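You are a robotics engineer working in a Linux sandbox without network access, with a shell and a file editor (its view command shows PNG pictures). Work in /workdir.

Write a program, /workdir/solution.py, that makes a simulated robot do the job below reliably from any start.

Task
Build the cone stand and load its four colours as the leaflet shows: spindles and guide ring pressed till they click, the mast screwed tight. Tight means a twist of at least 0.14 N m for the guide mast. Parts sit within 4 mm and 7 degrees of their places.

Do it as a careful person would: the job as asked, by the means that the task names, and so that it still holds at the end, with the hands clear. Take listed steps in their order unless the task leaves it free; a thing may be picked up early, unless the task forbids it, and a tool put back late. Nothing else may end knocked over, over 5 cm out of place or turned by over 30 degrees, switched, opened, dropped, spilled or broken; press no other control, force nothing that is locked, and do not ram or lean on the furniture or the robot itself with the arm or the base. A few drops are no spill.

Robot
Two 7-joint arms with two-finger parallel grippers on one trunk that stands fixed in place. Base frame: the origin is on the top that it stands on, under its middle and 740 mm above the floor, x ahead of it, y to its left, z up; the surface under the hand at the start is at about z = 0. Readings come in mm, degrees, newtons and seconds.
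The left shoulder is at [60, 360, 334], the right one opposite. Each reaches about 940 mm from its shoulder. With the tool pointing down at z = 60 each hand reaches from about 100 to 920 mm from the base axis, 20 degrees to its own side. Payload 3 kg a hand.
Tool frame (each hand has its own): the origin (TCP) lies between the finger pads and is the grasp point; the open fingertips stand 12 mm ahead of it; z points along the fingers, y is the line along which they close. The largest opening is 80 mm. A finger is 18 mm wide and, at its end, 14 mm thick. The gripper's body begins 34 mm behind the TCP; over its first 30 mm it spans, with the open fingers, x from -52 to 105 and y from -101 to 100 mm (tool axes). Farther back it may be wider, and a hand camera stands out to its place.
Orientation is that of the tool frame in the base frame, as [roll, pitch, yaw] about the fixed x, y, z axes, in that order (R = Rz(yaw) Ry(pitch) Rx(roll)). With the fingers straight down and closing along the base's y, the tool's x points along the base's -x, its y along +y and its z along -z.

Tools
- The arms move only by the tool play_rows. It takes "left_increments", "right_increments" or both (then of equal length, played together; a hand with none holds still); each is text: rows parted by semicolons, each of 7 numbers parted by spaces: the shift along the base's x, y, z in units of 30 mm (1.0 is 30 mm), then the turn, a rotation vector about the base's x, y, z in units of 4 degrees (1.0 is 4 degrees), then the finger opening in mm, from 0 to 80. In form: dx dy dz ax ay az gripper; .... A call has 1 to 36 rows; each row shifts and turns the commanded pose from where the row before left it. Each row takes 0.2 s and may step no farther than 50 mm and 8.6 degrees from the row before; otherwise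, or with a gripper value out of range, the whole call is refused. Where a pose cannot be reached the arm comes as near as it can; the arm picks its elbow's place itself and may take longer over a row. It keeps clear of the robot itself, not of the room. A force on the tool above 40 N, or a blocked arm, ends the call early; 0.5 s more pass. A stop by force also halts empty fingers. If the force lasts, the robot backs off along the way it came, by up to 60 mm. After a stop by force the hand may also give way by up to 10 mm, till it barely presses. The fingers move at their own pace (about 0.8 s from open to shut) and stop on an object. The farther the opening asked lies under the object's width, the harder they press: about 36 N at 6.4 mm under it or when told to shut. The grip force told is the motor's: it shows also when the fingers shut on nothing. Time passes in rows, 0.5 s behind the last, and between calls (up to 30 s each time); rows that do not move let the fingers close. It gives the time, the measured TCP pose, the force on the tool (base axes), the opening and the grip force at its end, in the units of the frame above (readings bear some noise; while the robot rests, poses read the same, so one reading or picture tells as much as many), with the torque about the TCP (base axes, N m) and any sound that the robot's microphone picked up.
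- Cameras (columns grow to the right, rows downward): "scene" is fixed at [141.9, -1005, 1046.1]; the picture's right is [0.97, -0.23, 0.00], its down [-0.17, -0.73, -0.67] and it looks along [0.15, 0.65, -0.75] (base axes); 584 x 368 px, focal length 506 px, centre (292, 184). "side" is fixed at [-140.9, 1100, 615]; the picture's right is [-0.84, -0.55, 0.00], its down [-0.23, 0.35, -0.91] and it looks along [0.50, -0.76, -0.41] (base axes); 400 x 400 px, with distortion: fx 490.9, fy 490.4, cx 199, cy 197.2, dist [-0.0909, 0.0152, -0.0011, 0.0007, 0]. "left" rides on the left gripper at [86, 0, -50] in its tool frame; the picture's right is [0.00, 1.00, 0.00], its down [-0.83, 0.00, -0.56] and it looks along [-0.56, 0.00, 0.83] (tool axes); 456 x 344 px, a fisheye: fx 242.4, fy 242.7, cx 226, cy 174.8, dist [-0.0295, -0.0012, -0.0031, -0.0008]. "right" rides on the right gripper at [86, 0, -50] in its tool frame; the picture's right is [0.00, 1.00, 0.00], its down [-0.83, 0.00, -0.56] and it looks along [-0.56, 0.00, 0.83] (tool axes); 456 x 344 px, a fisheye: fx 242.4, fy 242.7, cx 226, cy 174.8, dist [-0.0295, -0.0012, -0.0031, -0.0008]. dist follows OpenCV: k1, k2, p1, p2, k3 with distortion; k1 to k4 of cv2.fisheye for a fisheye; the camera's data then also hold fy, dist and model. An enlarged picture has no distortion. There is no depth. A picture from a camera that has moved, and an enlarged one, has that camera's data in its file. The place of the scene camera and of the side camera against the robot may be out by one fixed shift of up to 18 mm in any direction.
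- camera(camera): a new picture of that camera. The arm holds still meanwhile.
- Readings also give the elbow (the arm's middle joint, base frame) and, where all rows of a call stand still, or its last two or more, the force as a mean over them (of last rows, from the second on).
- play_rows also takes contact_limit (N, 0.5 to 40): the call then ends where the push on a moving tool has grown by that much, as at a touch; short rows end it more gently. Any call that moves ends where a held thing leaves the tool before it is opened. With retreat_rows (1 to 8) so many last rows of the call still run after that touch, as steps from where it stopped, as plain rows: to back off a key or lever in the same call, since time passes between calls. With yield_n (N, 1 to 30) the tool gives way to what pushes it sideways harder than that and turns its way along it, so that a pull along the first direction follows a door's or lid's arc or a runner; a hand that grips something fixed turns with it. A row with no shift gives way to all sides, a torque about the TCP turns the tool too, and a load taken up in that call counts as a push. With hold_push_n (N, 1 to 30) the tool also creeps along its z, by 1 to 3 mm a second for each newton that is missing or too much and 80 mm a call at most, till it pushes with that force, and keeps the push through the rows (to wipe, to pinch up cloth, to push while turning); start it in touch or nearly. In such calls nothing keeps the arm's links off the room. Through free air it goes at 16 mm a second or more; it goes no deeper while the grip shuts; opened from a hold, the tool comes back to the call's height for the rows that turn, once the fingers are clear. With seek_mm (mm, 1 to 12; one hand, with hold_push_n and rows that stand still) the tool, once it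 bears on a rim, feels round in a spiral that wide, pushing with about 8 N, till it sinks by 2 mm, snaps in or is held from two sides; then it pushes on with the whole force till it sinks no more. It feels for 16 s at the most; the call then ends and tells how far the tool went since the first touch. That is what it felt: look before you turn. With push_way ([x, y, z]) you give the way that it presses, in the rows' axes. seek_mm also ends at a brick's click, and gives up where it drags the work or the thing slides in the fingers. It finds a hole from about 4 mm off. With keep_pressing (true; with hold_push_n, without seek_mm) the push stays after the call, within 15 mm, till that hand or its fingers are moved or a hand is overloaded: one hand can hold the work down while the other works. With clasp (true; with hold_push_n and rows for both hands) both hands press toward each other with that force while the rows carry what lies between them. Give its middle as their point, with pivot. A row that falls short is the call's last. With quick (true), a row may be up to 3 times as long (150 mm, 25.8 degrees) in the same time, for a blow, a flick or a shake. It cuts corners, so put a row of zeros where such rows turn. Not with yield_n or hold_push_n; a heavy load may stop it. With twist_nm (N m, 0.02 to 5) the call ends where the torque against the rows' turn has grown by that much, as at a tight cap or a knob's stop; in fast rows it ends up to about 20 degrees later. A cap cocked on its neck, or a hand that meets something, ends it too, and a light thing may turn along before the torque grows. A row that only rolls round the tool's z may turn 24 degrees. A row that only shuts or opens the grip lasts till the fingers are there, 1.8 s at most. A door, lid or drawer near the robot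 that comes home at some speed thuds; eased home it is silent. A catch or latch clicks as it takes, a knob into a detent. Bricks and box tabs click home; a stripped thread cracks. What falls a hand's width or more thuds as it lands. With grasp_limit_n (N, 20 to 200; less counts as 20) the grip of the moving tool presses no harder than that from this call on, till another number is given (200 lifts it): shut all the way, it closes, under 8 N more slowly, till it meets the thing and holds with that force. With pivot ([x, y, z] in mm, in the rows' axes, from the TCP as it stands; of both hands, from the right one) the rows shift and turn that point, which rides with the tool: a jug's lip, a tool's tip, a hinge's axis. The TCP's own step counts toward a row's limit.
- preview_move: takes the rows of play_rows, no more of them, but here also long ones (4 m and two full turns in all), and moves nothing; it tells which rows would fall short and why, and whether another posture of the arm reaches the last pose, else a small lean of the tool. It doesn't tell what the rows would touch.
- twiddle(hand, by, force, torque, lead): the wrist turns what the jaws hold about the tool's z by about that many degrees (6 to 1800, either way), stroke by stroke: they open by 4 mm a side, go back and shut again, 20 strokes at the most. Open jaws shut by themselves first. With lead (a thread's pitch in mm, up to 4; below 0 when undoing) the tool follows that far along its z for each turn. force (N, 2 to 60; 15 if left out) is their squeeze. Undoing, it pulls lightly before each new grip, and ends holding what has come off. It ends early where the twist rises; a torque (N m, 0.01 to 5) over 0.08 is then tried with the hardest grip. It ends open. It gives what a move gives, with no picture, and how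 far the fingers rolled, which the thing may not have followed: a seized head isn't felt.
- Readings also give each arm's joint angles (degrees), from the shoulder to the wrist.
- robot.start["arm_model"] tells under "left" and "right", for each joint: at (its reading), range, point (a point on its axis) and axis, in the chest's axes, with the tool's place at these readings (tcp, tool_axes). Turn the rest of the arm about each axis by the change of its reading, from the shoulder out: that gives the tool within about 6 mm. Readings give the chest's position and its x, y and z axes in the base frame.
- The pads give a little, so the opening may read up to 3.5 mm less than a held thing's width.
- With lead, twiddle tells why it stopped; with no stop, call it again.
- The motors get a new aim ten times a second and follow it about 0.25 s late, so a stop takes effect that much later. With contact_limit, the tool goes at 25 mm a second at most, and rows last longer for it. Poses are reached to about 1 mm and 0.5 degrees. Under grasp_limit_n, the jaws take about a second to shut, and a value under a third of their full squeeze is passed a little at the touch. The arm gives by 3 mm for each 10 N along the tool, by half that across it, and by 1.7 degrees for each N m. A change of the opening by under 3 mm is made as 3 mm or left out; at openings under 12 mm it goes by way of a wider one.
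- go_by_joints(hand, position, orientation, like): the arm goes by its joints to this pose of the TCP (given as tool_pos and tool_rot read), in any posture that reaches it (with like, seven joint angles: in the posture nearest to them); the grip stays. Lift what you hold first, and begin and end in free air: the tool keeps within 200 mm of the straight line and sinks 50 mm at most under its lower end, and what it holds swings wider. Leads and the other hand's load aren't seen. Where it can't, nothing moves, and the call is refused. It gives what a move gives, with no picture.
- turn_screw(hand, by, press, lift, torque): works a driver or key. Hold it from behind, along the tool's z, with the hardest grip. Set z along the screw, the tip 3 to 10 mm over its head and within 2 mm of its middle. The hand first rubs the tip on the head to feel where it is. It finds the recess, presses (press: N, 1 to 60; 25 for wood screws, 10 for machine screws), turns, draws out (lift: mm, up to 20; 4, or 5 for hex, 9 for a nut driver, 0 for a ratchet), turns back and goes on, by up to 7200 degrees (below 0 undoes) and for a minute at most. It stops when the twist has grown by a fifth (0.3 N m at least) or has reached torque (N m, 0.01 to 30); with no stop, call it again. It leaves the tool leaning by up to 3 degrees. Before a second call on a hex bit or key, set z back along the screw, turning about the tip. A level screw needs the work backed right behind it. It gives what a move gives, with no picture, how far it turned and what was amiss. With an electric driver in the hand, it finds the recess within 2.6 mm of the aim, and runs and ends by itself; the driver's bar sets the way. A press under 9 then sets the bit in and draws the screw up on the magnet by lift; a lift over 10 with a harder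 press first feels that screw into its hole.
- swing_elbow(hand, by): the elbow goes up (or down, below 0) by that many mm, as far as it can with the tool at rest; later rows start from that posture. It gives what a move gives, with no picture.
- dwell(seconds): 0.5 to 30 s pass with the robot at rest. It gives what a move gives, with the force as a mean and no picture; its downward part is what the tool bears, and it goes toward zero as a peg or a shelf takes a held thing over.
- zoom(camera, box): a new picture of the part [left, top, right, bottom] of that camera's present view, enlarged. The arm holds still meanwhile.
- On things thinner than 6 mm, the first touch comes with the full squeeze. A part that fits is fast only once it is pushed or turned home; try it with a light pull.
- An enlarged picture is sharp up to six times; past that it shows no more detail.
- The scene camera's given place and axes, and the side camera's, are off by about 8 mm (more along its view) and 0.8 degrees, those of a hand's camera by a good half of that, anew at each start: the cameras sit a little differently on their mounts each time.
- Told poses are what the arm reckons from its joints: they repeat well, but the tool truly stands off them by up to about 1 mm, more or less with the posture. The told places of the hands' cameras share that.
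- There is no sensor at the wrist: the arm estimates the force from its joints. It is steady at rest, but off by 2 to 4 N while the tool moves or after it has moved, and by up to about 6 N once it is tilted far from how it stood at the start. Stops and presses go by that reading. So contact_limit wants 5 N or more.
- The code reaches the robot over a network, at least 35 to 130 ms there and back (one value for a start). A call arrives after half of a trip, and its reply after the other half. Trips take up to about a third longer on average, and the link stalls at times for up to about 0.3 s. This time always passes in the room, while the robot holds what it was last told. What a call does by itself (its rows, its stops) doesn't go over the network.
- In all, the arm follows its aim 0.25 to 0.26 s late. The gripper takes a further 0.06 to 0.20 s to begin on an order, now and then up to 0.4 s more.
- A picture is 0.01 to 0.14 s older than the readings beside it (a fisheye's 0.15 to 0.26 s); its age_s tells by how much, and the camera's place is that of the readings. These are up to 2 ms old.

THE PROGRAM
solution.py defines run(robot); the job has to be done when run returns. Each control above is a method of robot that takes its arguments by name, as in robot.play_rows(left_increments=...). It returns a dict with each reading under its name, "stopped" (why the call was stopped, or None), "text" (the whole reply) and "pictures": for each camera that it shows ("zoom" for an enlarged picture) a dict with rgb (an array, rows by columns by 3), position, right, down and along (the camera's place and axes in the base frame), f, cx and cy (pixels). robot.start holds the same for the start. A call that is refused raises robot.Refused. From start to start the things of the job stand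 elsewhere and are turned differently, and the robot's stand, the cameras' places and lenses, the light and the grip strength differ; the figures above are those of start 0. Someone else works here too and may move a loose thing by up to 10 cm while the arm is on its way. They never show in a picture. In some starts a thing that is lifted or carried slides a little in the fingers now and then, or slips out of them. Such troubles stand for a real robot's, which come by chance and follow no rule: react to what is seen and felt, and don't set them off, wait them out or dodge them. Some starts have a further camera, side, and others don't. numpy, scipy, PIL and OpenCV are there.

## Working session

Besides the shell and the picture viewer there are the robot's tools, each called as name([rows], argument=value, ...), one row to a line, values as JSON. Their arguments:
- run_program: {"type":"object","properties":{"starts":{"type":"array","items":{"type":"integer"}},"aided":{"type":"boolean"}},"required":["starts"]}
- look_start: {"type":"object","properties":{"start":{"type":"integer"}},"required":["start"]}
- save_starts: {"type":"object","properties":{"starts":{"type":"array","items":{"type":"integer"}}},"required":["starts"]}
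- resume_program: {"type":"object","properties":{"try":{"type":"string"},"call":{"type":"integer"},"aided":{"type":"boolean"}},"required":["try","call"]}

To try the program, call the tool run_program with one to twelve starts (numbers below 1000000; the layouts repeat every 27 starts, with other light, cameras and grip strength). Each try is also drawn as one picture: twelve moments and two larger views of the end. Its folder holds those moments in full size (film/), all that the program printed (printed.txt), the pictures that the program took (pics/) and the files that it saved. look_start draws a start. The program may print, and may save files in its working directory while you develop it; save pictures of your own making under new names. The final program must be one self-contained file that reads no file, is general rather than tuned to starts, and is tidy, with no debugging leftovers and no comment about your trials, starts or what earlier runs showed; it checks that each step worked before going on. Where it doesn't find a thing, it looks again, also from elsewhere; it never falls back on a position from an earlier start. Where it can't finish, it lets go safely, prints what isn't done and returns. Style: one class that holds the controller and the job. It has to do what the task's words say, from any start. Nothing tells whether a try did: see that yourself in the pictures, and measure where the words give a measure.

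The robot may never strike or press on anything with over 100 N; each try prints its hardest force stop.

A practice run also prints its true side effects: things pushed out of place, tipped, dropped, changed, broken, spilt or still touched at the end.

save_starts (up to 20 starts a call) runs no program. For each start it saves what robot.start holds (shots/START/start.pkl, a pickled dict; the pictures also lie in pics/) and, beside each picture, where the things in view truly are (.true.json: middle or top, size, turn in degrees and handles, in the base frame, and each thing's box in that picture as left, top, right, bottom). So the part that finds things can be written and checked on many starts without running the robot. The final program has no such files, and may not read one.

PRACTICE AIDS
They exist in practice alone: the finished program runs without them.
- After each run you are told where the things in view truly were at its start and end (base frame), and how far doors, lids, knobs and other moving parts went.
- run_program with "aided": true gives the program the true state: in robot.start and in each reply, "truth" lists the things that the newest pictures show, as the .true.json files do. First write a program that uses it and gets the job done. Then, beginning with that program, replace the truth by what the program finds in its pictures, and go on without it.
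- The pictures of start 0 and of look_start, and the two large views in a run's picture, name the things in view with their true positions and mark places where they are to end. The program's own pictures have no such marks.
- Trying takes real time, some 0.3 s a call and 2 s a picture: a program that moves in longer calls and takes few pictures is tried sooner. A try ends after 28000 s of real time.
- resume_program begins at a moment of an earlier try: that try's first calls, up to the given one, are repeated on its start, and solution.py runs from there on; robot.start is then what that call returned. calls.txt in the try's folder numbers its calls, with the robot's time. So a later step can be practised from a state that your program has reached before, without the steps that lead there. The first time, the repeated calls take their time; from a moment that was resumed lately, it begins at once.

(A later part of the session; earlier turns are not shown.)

```bash
cd /workdir && ls && wc -l src/*.py && cat src/00_head.py src/10_arm.py
```

```text
__pycache__
dev
pics
runs
shots
solution.py
src
start0
   155 src/00_head.py
   262 src/10_arm.py
   229 src/20_move.py
   313 src/30_see.py
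   376 src/40_find.py
   201 src/50_plan.py
   337 src/60_job.py
  1873 total
"""Builds the cone stand of the leaflet: mast, spindles, felt pads, cones, guide ring.

Lengths are in mm, angles in degrees. A hand pose is [x, y, z, heading, lean]: the heading is the
bearing of the hand's camera side, and a lean above 0 swings the fingers toward that side.
A slab (table, base plate, pin block, leaflet) lies at [x, y, yaw].
"""
import contextlib
import itertools
from types import SimpleNamespace

import cv2
import numpy as np
from scipy.optimize import least_squares
from scipy.spatial.transform import Rotation

HANDS = ("right", "left")
UP, STRAIGHT_UP = np.array([0.0, 0.0, 1.0]), np.array([0.0, 0.0, 1.0, 0.0, 0.0])
TABLE, SHELF = ((0.0, 820.0), (-680.0, 680.0)), np.array([720.0, 0.0, 500.0])

# The base plate and the block that holds the loose pins; the plate's x points away from its front.
CORNERS = ((50.0, 50.0), (50.0, -50.0), (-50.0, 50.0), (-50.0, -50.0))
SLABS = {
    "plate": dict(half=(95.0, 95.0), top=15.0, holes=((0.0, 0.0), *CORNERS)),
    "block": dict(half=(125.0, 30.0), top=20.0, holes=tuple((x, 0.0) for x in (-100.0, -50.0, 0.0, 50.0, 100.0)))}
HOLE_RADIUS = 4.2

# The leaflet, and its panel that shows the loaded stand from above.
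SHEET_WIDTH, SHEET_LENGTH, SHEET_SLANT = 420.0, 297.0, 27.5
PANEL_MIDDLE, PANEL_HALF, PANEL_SCALE = np.array([151.0, 67.0]), 45.5, 0.48

# The round parts. Heights are taken along a part's axis from its foot.
#   outline, rims, skin: (radius, height) of its shape, of the circles that show, and of circles on its colour
#   patch: radius or half sides of its coloured patch; sure: the fit that tells it; frame: the radius of a close look
#   grips: heights to hold it at, the first for when it stands; opening, squeeze: the fingers round it and on it
#   entry, home: where its foot meets its seat on the stand and where it ends
#   tilts: how it may come to rest; lying: the height of its foot and its tilt when it lies on its side
ANY_TILT = (0, 20, 40, 55, 68, 80, 90, 98, 110)
PARTS = {
    "mast": dict(
        outline=[(3.9, 0), (3.9, 11), (9, 11), (9, 14), (5, 14), (5, 137), (12, 137), (12, 161), (4, 161), (4, 170.5),
                 (3, 172)],
        rims=[(9, 14), (12, 137), (12, 161), (4, 161), (3, 172)], skin=[(12, 143), (12, 155)],
        patch=12, sure=0.5, frame=100, grips=(148, 118, 85), opening=46, squeeze=0, entry=15, home=4,
        tilts=(0, 40, 55, 68, 76, 83, 89, 95, 102), lying=(8.8, 88.7)),
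    "spindle": dict(
        outline=[(3.9, 0), (3.9, 10), (8.5, 10), (8.5, 11.5), (7, 13), (7, 75), (4, 84)],
        rims=[(8.5, 10), (4, 84)], skin=[(7, 25), (7, 45), (7, 65)],
        patch=(37, 7), sure=0.45, frame=52, grips=(56, 66, 42, 24), opening=36, squeeze=0, entry=15, home=5,
        tilts=ANY_TILT, lying=(8.7, 91.3)),
    "pad": dict(
        outline=[(28, 0), (28, 9)], rims=[(28, 0), (28, 9), (9, 9)], skin=[(14, 9), (23, 9)],
        patch=27, sure=0.6, frame=48, grips=(4.5,), opening=74, squeeze=52.5, entry=89, home=15,
        tilts=(0, 15, 30, 45), lying=None),
    "cone": dict(
        outline=[(28, 0), (28, 3), (21, 4), (21, 12), (26.3, 12), (19, 88), (12, 92), (12, 100)],
        rims=[(28, 3), (26.3, 12), (19, 88), (12, 92), (12, 100), (8, 100)], skin=[(24.5, 30), (22.5, 50), (20.5, 72)],
        patch=24, sure=0.58, frame=72, grips=(76, 55, 32), opening=66, squeeze=0, entry=89, home=24,
        tilts=ANY_TILT, lying=(27.9, 95.9)),
    "ring": dict(
        outline=[(11, 0), (11, 24), (9.5, 26)], rims=[(11, 0), (11, 24), (9.5, 26)], skin=[(11, 20), (6, 26)],
        patch=12, sure=0.42, frame=85, grips=(17,), opening=44, squeeze=0, entry=176, home=165,
        tilts=(0, 10, 20, 32, 45, 60), lying=None)}
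PIN_IN_BLOCK = {"mast": 9.0, "spindle": 10.0}
HOOP_RADIUS, HOOP_HEIGHT, HOOP_WIRE, EYE_CIRCLE, EYE_TOP = 68.2, 2.7, 2.0, 65.0, 6.5
PAD_RELEASE, PAD_GRIP = 60.0, 0.6
DAB_RINGS = ((0.0, 1), (1.5, 6), (3.0, 10), (4.6, 15))
MAST_TWIST, MAST_PITCH = 0.3, 1.25

# Colours beside the white table: hue, its slack, and the ramps (0, 1, 1, 0) of saturation and brightness.
VIVID, ANY = (0.25, 0.45, 2, 3), (0.1, 0.2, 20, 30)
TINTS = {
    "red": (357, 16, VIVID, ANY), "yellow": (46, 16, VIVID, ANY), "green": (130, 36, VIVID, ANY),
    "blue": (224, 22, VIVID, ANY), "orange": (21, 16, (0.4, 0.55, 2, 3), (0.5, 0.7, 20, 30)),
    "teal": (190, 34, (0.08, 0.17, 0.5, 0.6), (0.05, 0.1, 0.62, 0.8)),
    "brown": (22, 24, (0.12, 0.25, 0.6, 0.7), (0.05, 0.1, 0.55, 0.7)),
    "felt": (0, 400, (-2, -1, 0.13, 0.2), (0.1, 0.18, 0.6, 1.05)),
    "black": (0, 400, (-2, -1, 0.17, 0.27), (-2, -1, 0.3, 0.5))}
COLOURS = ("red", "yellow", "green", "blue")
GOOD_FIT, MOVED_AT_MOST = 0.5, 130.0
FALLEN_HEIGHTS = (*range(8, 60, 8), *range(64, 200, 14))
SEARCH_STATIONS = ((360, 0), (360, -260), (360, 260), (190, 0), (400, -490), (400, 490), (580, -400), (580, 300))

# The hand as boxes in the tool frame (low corner, high corner), without the fingers.
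HAND_BOXES = np.array([
    [[-21, -102, -100], [21, 102, -34]],
    [[-52, -19, -84], [-20, 19, -42]],
    [[72, -18, -86], [110, 18, -44]],
    [[20, -6, -98], [85, 6, -62]],
    [[-24, -95, -160], [24, 95, -100]]], float)
PINCH = np.array([0.0, 0.0, 3.5])
CARRY_FLOOR, SLAB_FLOOR, SLIDE_ROOM = 120.0, 25.0, 18.0
MAX_ROWS, MAX_ATTEMPTS, DETOUR = 36, 12, 150.0


class ConeStand:
    """The controller of both arms and their cameras, and the job itself."""

    class Trouble(Exception):
        """A step did not work out; it may be tried again."""

    class Stuck(Exception):
        """The job cannot go on."""

    def __init__(self, robot):
        self.robot = robot
        self.state = dict(robot.start)
        self.settled = True
        self.arms = {hand: self.describe_arm(hand) for hand in HANDS}
        self.slabs = {"table": np.zeros(3), "plate": None, "block": None, "sheet": None}
        self.things = ([self.new_thing("mast", "guide mast", "black")]
                       + [self.new_thing("spindle", "spindle", "black") for _ in CORNERS]
                       + [self.new_thing("pad", "felt pad", "felt") for _ in CORNERS]
                       + [self.new_thing("cone", colour + " cone", colour) for colour in COLOURS]
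                       + [self.new_thing("ring", "guide ring", "orange")])
        self.colour_plan, self.overviews = None, []

    @staticmethod
    def new_thing(kind, name, tint):
        """A part: where it is (foot, axis, a spoke's way), the place that it is in, and the one it is meant for."""
        return SimpleNamespace(kind=kind, name=name, tint=tint, foot=None, axis=UP, spoke=np.array([1.0, 0, 0]),
                               place=None, goal=None, lost_at=None, fast=False, done=False, tried=[])

    @staticmethod
    def new_place(slab, point, entry, home, tilt=0.0):
        """A place for a part: a point on a slab, the heights of the foot as it enters and as it rests, its tilt."""
        return SimpleNamespace(slab=slab, point=tuple(point), entry=entry, home=home, tilt=tilt)

    # ------------------------------------------------------------------ small geometry

    @staticmethod
    def wrap(angle, period=360.0):
        return (angle + period / 2) % period - period / 2

    @staticmethod
    def unit(vector):
        return vector / np.maximum(np.linalg.norm(vector, axis=-1, keepdims=True), 1e-9)

    @staticmethod
    def bearing(vector):
        return float(np.degrees(np.arctan2(vector[1], vector[0])))

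    @staticmethod
    def yawed(angle):
        c, s = np.cos(np.radians(angle)), np.sin(np.radians(angle))
        return np.array([[c, -s, 0], [s, c, 0], [0, 0, 1]])

    def axes(self, pose):
        """The tool's axes (columns) at a hand pose."""
        c, s = np.cos(np.radians(pose[4])), np.sin(np.radians(pose[4]))
        return self.yawed(pose[3]) @ np.array([[c, 0, s], [0, -1, 0], [s, 0, -c]])

    @staticmethod
    def raised(pose, by):
        return pose + by * STRAIGHT_UP

    def frame_along(self, axis):
        first = self.unit(np.cross([0, 1, 0] if abs(axis[1]) < 0.8 else [1, 0, 0], axis))
        return np.array([first, np.cross(axis, first), axis]).T

    @staticmethod
    def tilt(axis):
        return float(np.degrees(np.arccos(np.clip(axis[2], -1, 1))))

    @staticmethod
    def apart(first, second):
        """The level distance between two points."""
        return float(np.hypot(first[0] - second[0], first[1] - second[1]))

    @staticmethod
    def among(thing, things):
        return any(thing is one for one in things)

    def on(self, slab, point, height):
        """A point given in a slab's frame."""
        return np.array([slab[0], slab[1], height]) + self.yawed(slab[2])[:, :2] @ np.asarray(point, float)

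    def at(self, place, height):
        return self.on(self.slabs[place.slab], place.point, height)

    def on_sheet(self, sheet, right, up):
        """A point of the leaflet, given from the middle of its lower edge."""
        slant = np.radians(SHEET_SLANT)
        return self.on(sheet, (up * np.sin(slant), -right), up * np.cos(slant))

    # ------------------------------------------------------------------ readings and kinematics

    def call(self, name, **arguments):
        try:
            reply = getattr(self.robot, name)(**arguments)
        except self.robot.Refused as refusal:
            raise self.Trouble("%s was refused: %s" % (name, refusal)) from None
        self.state.update({key: value for key, value in reply.items() if key != "pictures"})
        self.settled = name in ("camera", "zoom", "dwell")
        return reply

    def measured(self, hand):
        """The tool's place and axes as read."""
        turn = Rotation.from_euler("xyz", self.state[hand + "_tool_rot"], degrees=True)
        return np.array(self.state[hand + "_tool_pos"], float), turn.as_matrix()

    def pose(self, hand):
        place, turn = self.measured(hand)
        heading = self.bearing(turn[:, 1]) + 90
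        lean = np.degrees(np.arctan2(turn[2, 0], -turn[2, 2]))
        return np.array([*place, heading, lean])

    def joints(self, hand):
        return np.array(self.state[hand + "_joint angles"], float)

    def describe_arm(self, hand):
        model, chest = self.state["arm_model"][hand], np.array(self.state["chest position"])
        axis = self.unit(np.array(model["axis"], float))
        cross = np.array([np.cross(np.eye(3), a) for a in axis])
        place, turn = self.measured(hand)
        picture = self.state["pictures"][hand]
        view = np.array([picture["right"], picture["down"], picture["along"]]).T
        return SimpleNamespace(
            at=np.array(model["at"]), limits=np.array(model["range"]), point=np.array(model["point"]) + chest,
            axis=axis, cross=cross, cross2=cross @ cross, tcp=np.array(model["tcp"]) + chest,
            tool=Rotation.from_matrix(np.array(model["tool_axes"]).T).as_matrix(), side=np.sign(axis[0, 2]),
            foot=(np.array(model["point"][0]) + chest) * [1, 1, 0], aim=(place, turn), opening=80.0,
            held=None, facing=None, lens=picture, mount=(turn.T @ (picture["position"] - place), turn.T @ view),
            camera_error=np.zeros(6), white=None, exposure=1.0)

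    def forward(self, hand, angles):
        """The tool's place and axes, and a point and the direction of each joint's axis."""
        arm = self.arms[hand]
        change = np.radians(angles - arm.at)[:, None, None]
        turns = np.eye(3) + np.sin(change) * arm.cross + (1 - np.cos(change)) * arm.cross2
        turn, shift, points, axes = np.eye(3), np.zeros(3), [], []
        for point, axis, step in zip(arm.point, arm.axis, turns):
            points.append(turn @ point + shift)
            axes.append(turn @ axis)
            turn = turn @ step
            shift = points[-1] - turn @ point
        return turn @ arm.tcp + shift, turn @ arm.tool, np.array(points), np.array(axes)

    def wrist_roll(self, hand, pose):
        """The last joint's angle at a pose, with the arm in an upright plane."""
        arm = self.arms[hand]
        middle = arm.limits[6].mean()
        return middle + self.wrap(arm.side * (self.bearing(pose[:3] - arm.foot) + 180 - pose[3]) - middle)

    def joint_room(self, hand, angles):
        limits = self.arms[hand].limits
        return np.minimum(angles - limits[:, 0], limits[:, 1] - angles)

    def strain(self, hand, angles):
        """What speaks against a posture: joints near their ends, a straight elbow or a straight wrist."""
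        room = self.joint_room(hand, angles)
        return (np.sum(np.maximum(15 - room, 0) + 5 * np.maximum(8 - room, 0) ** 2)
                + max(0, 55 - angles[3]) / 2 + 2 * max(0, 18 - angles[5]) + abs(angles[6]) / 40)

    def solve(self, hand, pose, seed=None):
        """Joint angles for a pose, near the seed or else with the elbow up; None if there are none."""
        arm, goal = self.arms[hand], self.axes(pose)
        freedom = np.ones(7)
        if seed is None:
            reach = self.apart(pose, arm.foot)
            seed = [arm.side * self.bearing(pose[:3] - arm.foot), reach / 14 - 15, 0, 215 - reach / 5.5, 0, 45,
                    self.wrist_roll(hand, pose)]
            freedom[2] = 0.15
        angles = np.array(seed, float)
        for _ in range(30):
            place, turn, points, axes = self.forward(hand, angles)
            error = np.r_[(pose[:3] - place) / 300, np.cross(turn.T, goal.T).sum(0) / 2]
            if np.linalg.norm(error) < 2e-3:
                return angles if self.joint_room(hand, angles).min() > 1 and angles[3] > 36 else None
            jacobian = np.vstack([np.cross(axes, place - points).T / 300, axes.T]) * freedom
            step = freedom * (jacobian.T @ np.linalg.solve(jacobian @ jacobian.T + 5e-4 * np.eye(6), error))
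            angles = angles + np.degrees(step) * min(1.0, 0.4 / np.abs(step).max())
        return None

    # ------------------------------------------------------------------ clearance

    @staticmethod
    def beads(start, end, radius, gap=None):
        """Spheres (x, y, z, radius) along a line."""
        start, end = np.asarray(start, float), np.asarray(end, float)
        count = int(np.linalg.norm(end - start) / (gap or 0.8 * radius)) + 2
        return np.c_[np.linspace(start, end, count), np.full(count, radius)]

    @staticmethod
    def gap(first, second):
        """The least gap between two sets of spheres."""
        apart = np.linalg.norm(first[:, None, :3] - second[:, :3], axis=2)
        return (apart - first[:, 3:] - second[:, 3]).min(initial=np.inf)

    @staticmethod
    def shape(kind):
        """Spheres that fill a part, in its own frame."""
        around = np.radians(np.arange(0, 360, 15))
        circle = np.c_[np.cos(around), np.sin(around)]
        if kind == "pad":
            return np.c_[23 * circle, np.full(24, 4.5), np.full(24, 5.5)]
        if kind == "ring":
            rim = np.c_[HOOP_RADIUS * circle, np.full(24, 3.0), np.full(24, 5.0)]
            return np.vstack([rim, [[0, 0, 14, 14]]])
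        heights, radii = {
            "cone": ([22, 40, 58, 76, 90], [29, 25, 24, 23, 14]),
            "spindle": (range(6, 80, 6), [7.5] * 13),
            "mast": ([*range(6, 140, 7), 145, 153, 167], [6] * 20 + [13.5, 13.5, 5])}[kind]
        return np.array([[0, 0, z, r] for z, r in zip(heights, radii)], float)

    def placed(self, kind, foot, axis):
        """The spheres of a part that stands on this foot along this axis."""
        spheres = self.shape(kind)
        return np.c_[foot + spheres[:, :3] @ self.frame_along(axis).T, spheres[:, 3]]

    def column(self, hand, shoulder, across, base=82):
        """An arm's base, column and shoulder."""
        foot = self.arms[hand].foot
        return np.vstack([self.beads(foot + 20 * UP, foot + 115 * UP, base, 40), self.beads(foot + 140 * UP, shoulder, 72),
                          self.beads(shoulder - 70 * across, shoulder + 70 * across, 72)])

    def arm_spheres(self, hand, angles):
        """An arm that stands still, with the room that the robot keeps around itself."""
        place, turn, points, axes = self.forward(hand, angles)
        foot, shoulder, elbow, wrist = self.arms[hand].foot, points[1], points[3], points[5]
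        return np.vstack([
            self.column(hand, shoulder, axes[1], 98), self.beads(foot + 20 * UP, foot + [-80, 0, 20], 86),
            self.beads(foot + 210 * UP, shoulder - 65 * axes[1], 70),
            self.beads(shoulder + 65 * axes[1], (shoulder + points[2]) / 2, 70), self.beads(shoulder, points[2], 74),
            self.beads(elbow - 60 * axes[3], elbow + 60 * axes[3], 76), self.beads(elbow, wrist, 80),
            self.beads(points[6], place, 110)])

    def surroundings(self, hand, without=(), other_angles=None):
        """All that the hand must keep off, as spheres: the trunk, the shelf, the other arm and the work."""
        other = self.other(hand)
        return np.vstack([
            self.beads([0, 0, 10], [0, 0, 60], 66), self.beads([-90, 0, 108], [52, 0, 108], 46),
            self.beads([-3, 0, 115], [-200, 0, 1040], 36), self.beads(SHELF - [0, 700, 0], SHELF + [0, 700, 0], 70),
            self.arm_spheres(other, self.joints(other) if other_angles is None else other_angles),
            self.slab_spheres(), self.standing(without)])

    def slab_spheres(self):
        groups = [np.zeros((0, 4))]
        for name, shape in SLABS.items():
            (length, width), slab = shape["half"], self.slabs[name]
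            for y in np.linspace(12 - width, width - 12, int(width / 7)) if slab is not None else ():
                ends = [self.on(slab, (x, y), shape["top"] - 12) for x in (12 - length, length - 12)]
                groups.append(self.beads(*ends, 12, 14))
        return np.vstack(groups)

    def part_spheres(self, without=()):
        return np.vstack([np.zeros((0, 4))] + [self.placed(thing.kind, thing.foot, thing.axis) for thing in self.things
                                               if thing.foot is not None and not self.among(thing, without)])

    def standing(self, without=()):
        """The spheres of the leaflet and of the parts whose places are known."""
        groups, sheet = [self.part_spheres(without)], self.slabs["sheet"]
        for up in np.arange(0, SHEET_LENGTH + 5, 20) if sheet is not None else ():
            ends = [self.on_sheet(sheet, right, up) for right in (-SHEET_WIDTH / 2, SHEET_WIDTH / 2)]
            groups.append(self.beads(*ends, 14, 20))
        return np.vstack(groups)

    def ground(self, points):
        """The top of the highest slab under any of these points."""
        tops = [0.0]
        for name, shape in SLABS.items():
            slab = self.slabs[name]
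            if slab is not None:
                local = ((points - slab) @ self.yawed(slab[2]))[:, :2]
                tops.append(shape["top"] * np.any(np.all(np.abs(local) < np.add(shape["half"], 2), axis=1)))
        return max(tops)

    @staticmethod
    def hand_boxes(opening):
        half = opening / 2
        return np.concatenate([HAND_BOXES, [
            [[-9, half, -8], [9, half + 14, 12]], [[-9, -half - 14, -8], [9, -half, 12]],
            [[-11, half, -34], [11, half + 27, -8]], [[-11, -half - 27, -34], [11, -half, -8]]]])

    def hand_gap(self, pose, spheres, opening):
        """The least gap between the hand alone and these spheres."""
        boxes, local = self.hand_boxes(opening), (spheres[:, :3] - pose[:3]) @ self.axes(pose)
        outside = np.maximum(np.maximum(boxes[:, 0] - local[:, None], local[:, None] - boxes[:, 1]), 0)
        return (np.linalg.norm(outside, axis=2).min(1) - spheres[:, 3]).min(initial=np.inf)

    def clearance(self, hand, angles, pose, spheres, opening, load=None):
        """The least gap between the arm, with its load (spheres in the tool frame), and these spheres."""
        _, _, points, axes = self.forward(hand, angles)
        place, turn, boxes = pose[:3], self.axes(pose), self.hand_boxes(opening)
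        middles, halves = boxes.mean(1), (boxes[:, 1] - boxes[:, 0]) / 2
        lowest = place[2] + middles @ turn[2] - halves @ np.abs(turn[2])
        if lowest.min() < 0.5:
            return lowest.min() - 0.5
        gaps = [lowest[:len(HAND_BOXES)].min()]
        near = spheres[np.linalg.norm(spheres[:, :3] - place, axis=1) < 260 + spheres[:, 3]]
        column = self.column(hand, points[1], axes[1])
        gaps.append(self.hand_gap(pose, np.vstack([near, column]), opening))
        if load is not None:
            carried = np.c_[place + load[:, :3] @ turn.T, load[:, 3]]
            gaps += [self.gap(carried, near), self.gap(carried, column) + 14]
        elbow, wrist, sideways = points[3], points[5], axes[5]
        middle = (elbow + wrist) / 2
        links = [(place - 105 * turn[:, 2], place - 140 * turn[:, 2], 34),
                 (place - 145 * turn[:, 2], place - 215 * turn[:, 2], 47), (points[6], wrist, 52),
                 (wrist, wrist + 55 * sideways, 56), (wrist + 70 * sideways, middle + 70 * sideways, 46),
                 (middle, elbow, 64), (elbow - 55 * axes[3], elbow + 55 * axes[3], 62), (points[2], points[1], 62)]
        for start, end, radius in links:
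            along = end - start
            share = np.clip((spheres[:, :3] - start) @ along / (along @ along), 0, 1)
            apart = np.linalg.norm(spheres[:, :3] - start - share[:, None] * along, axis=1)
            gaps += [(apart - spheres[:, 3]).min() - radius, min(start[2], end[2]) - radius]
        return min(gaps)

    def sweep(self, hand, poses, angles, spheres, opening, load=None):
        """The least clearance along these poses and the joint angles at their end (None: out of reach)."""
        least = np.inf
        for pose in poses:
            angles = self.solve(hand, pose, angles)
            if angles is None:
                return -np.inf, None
            least = min(least, self.clearance(hand, angles, pose, spheres, opening, load))
        return least, angles
```

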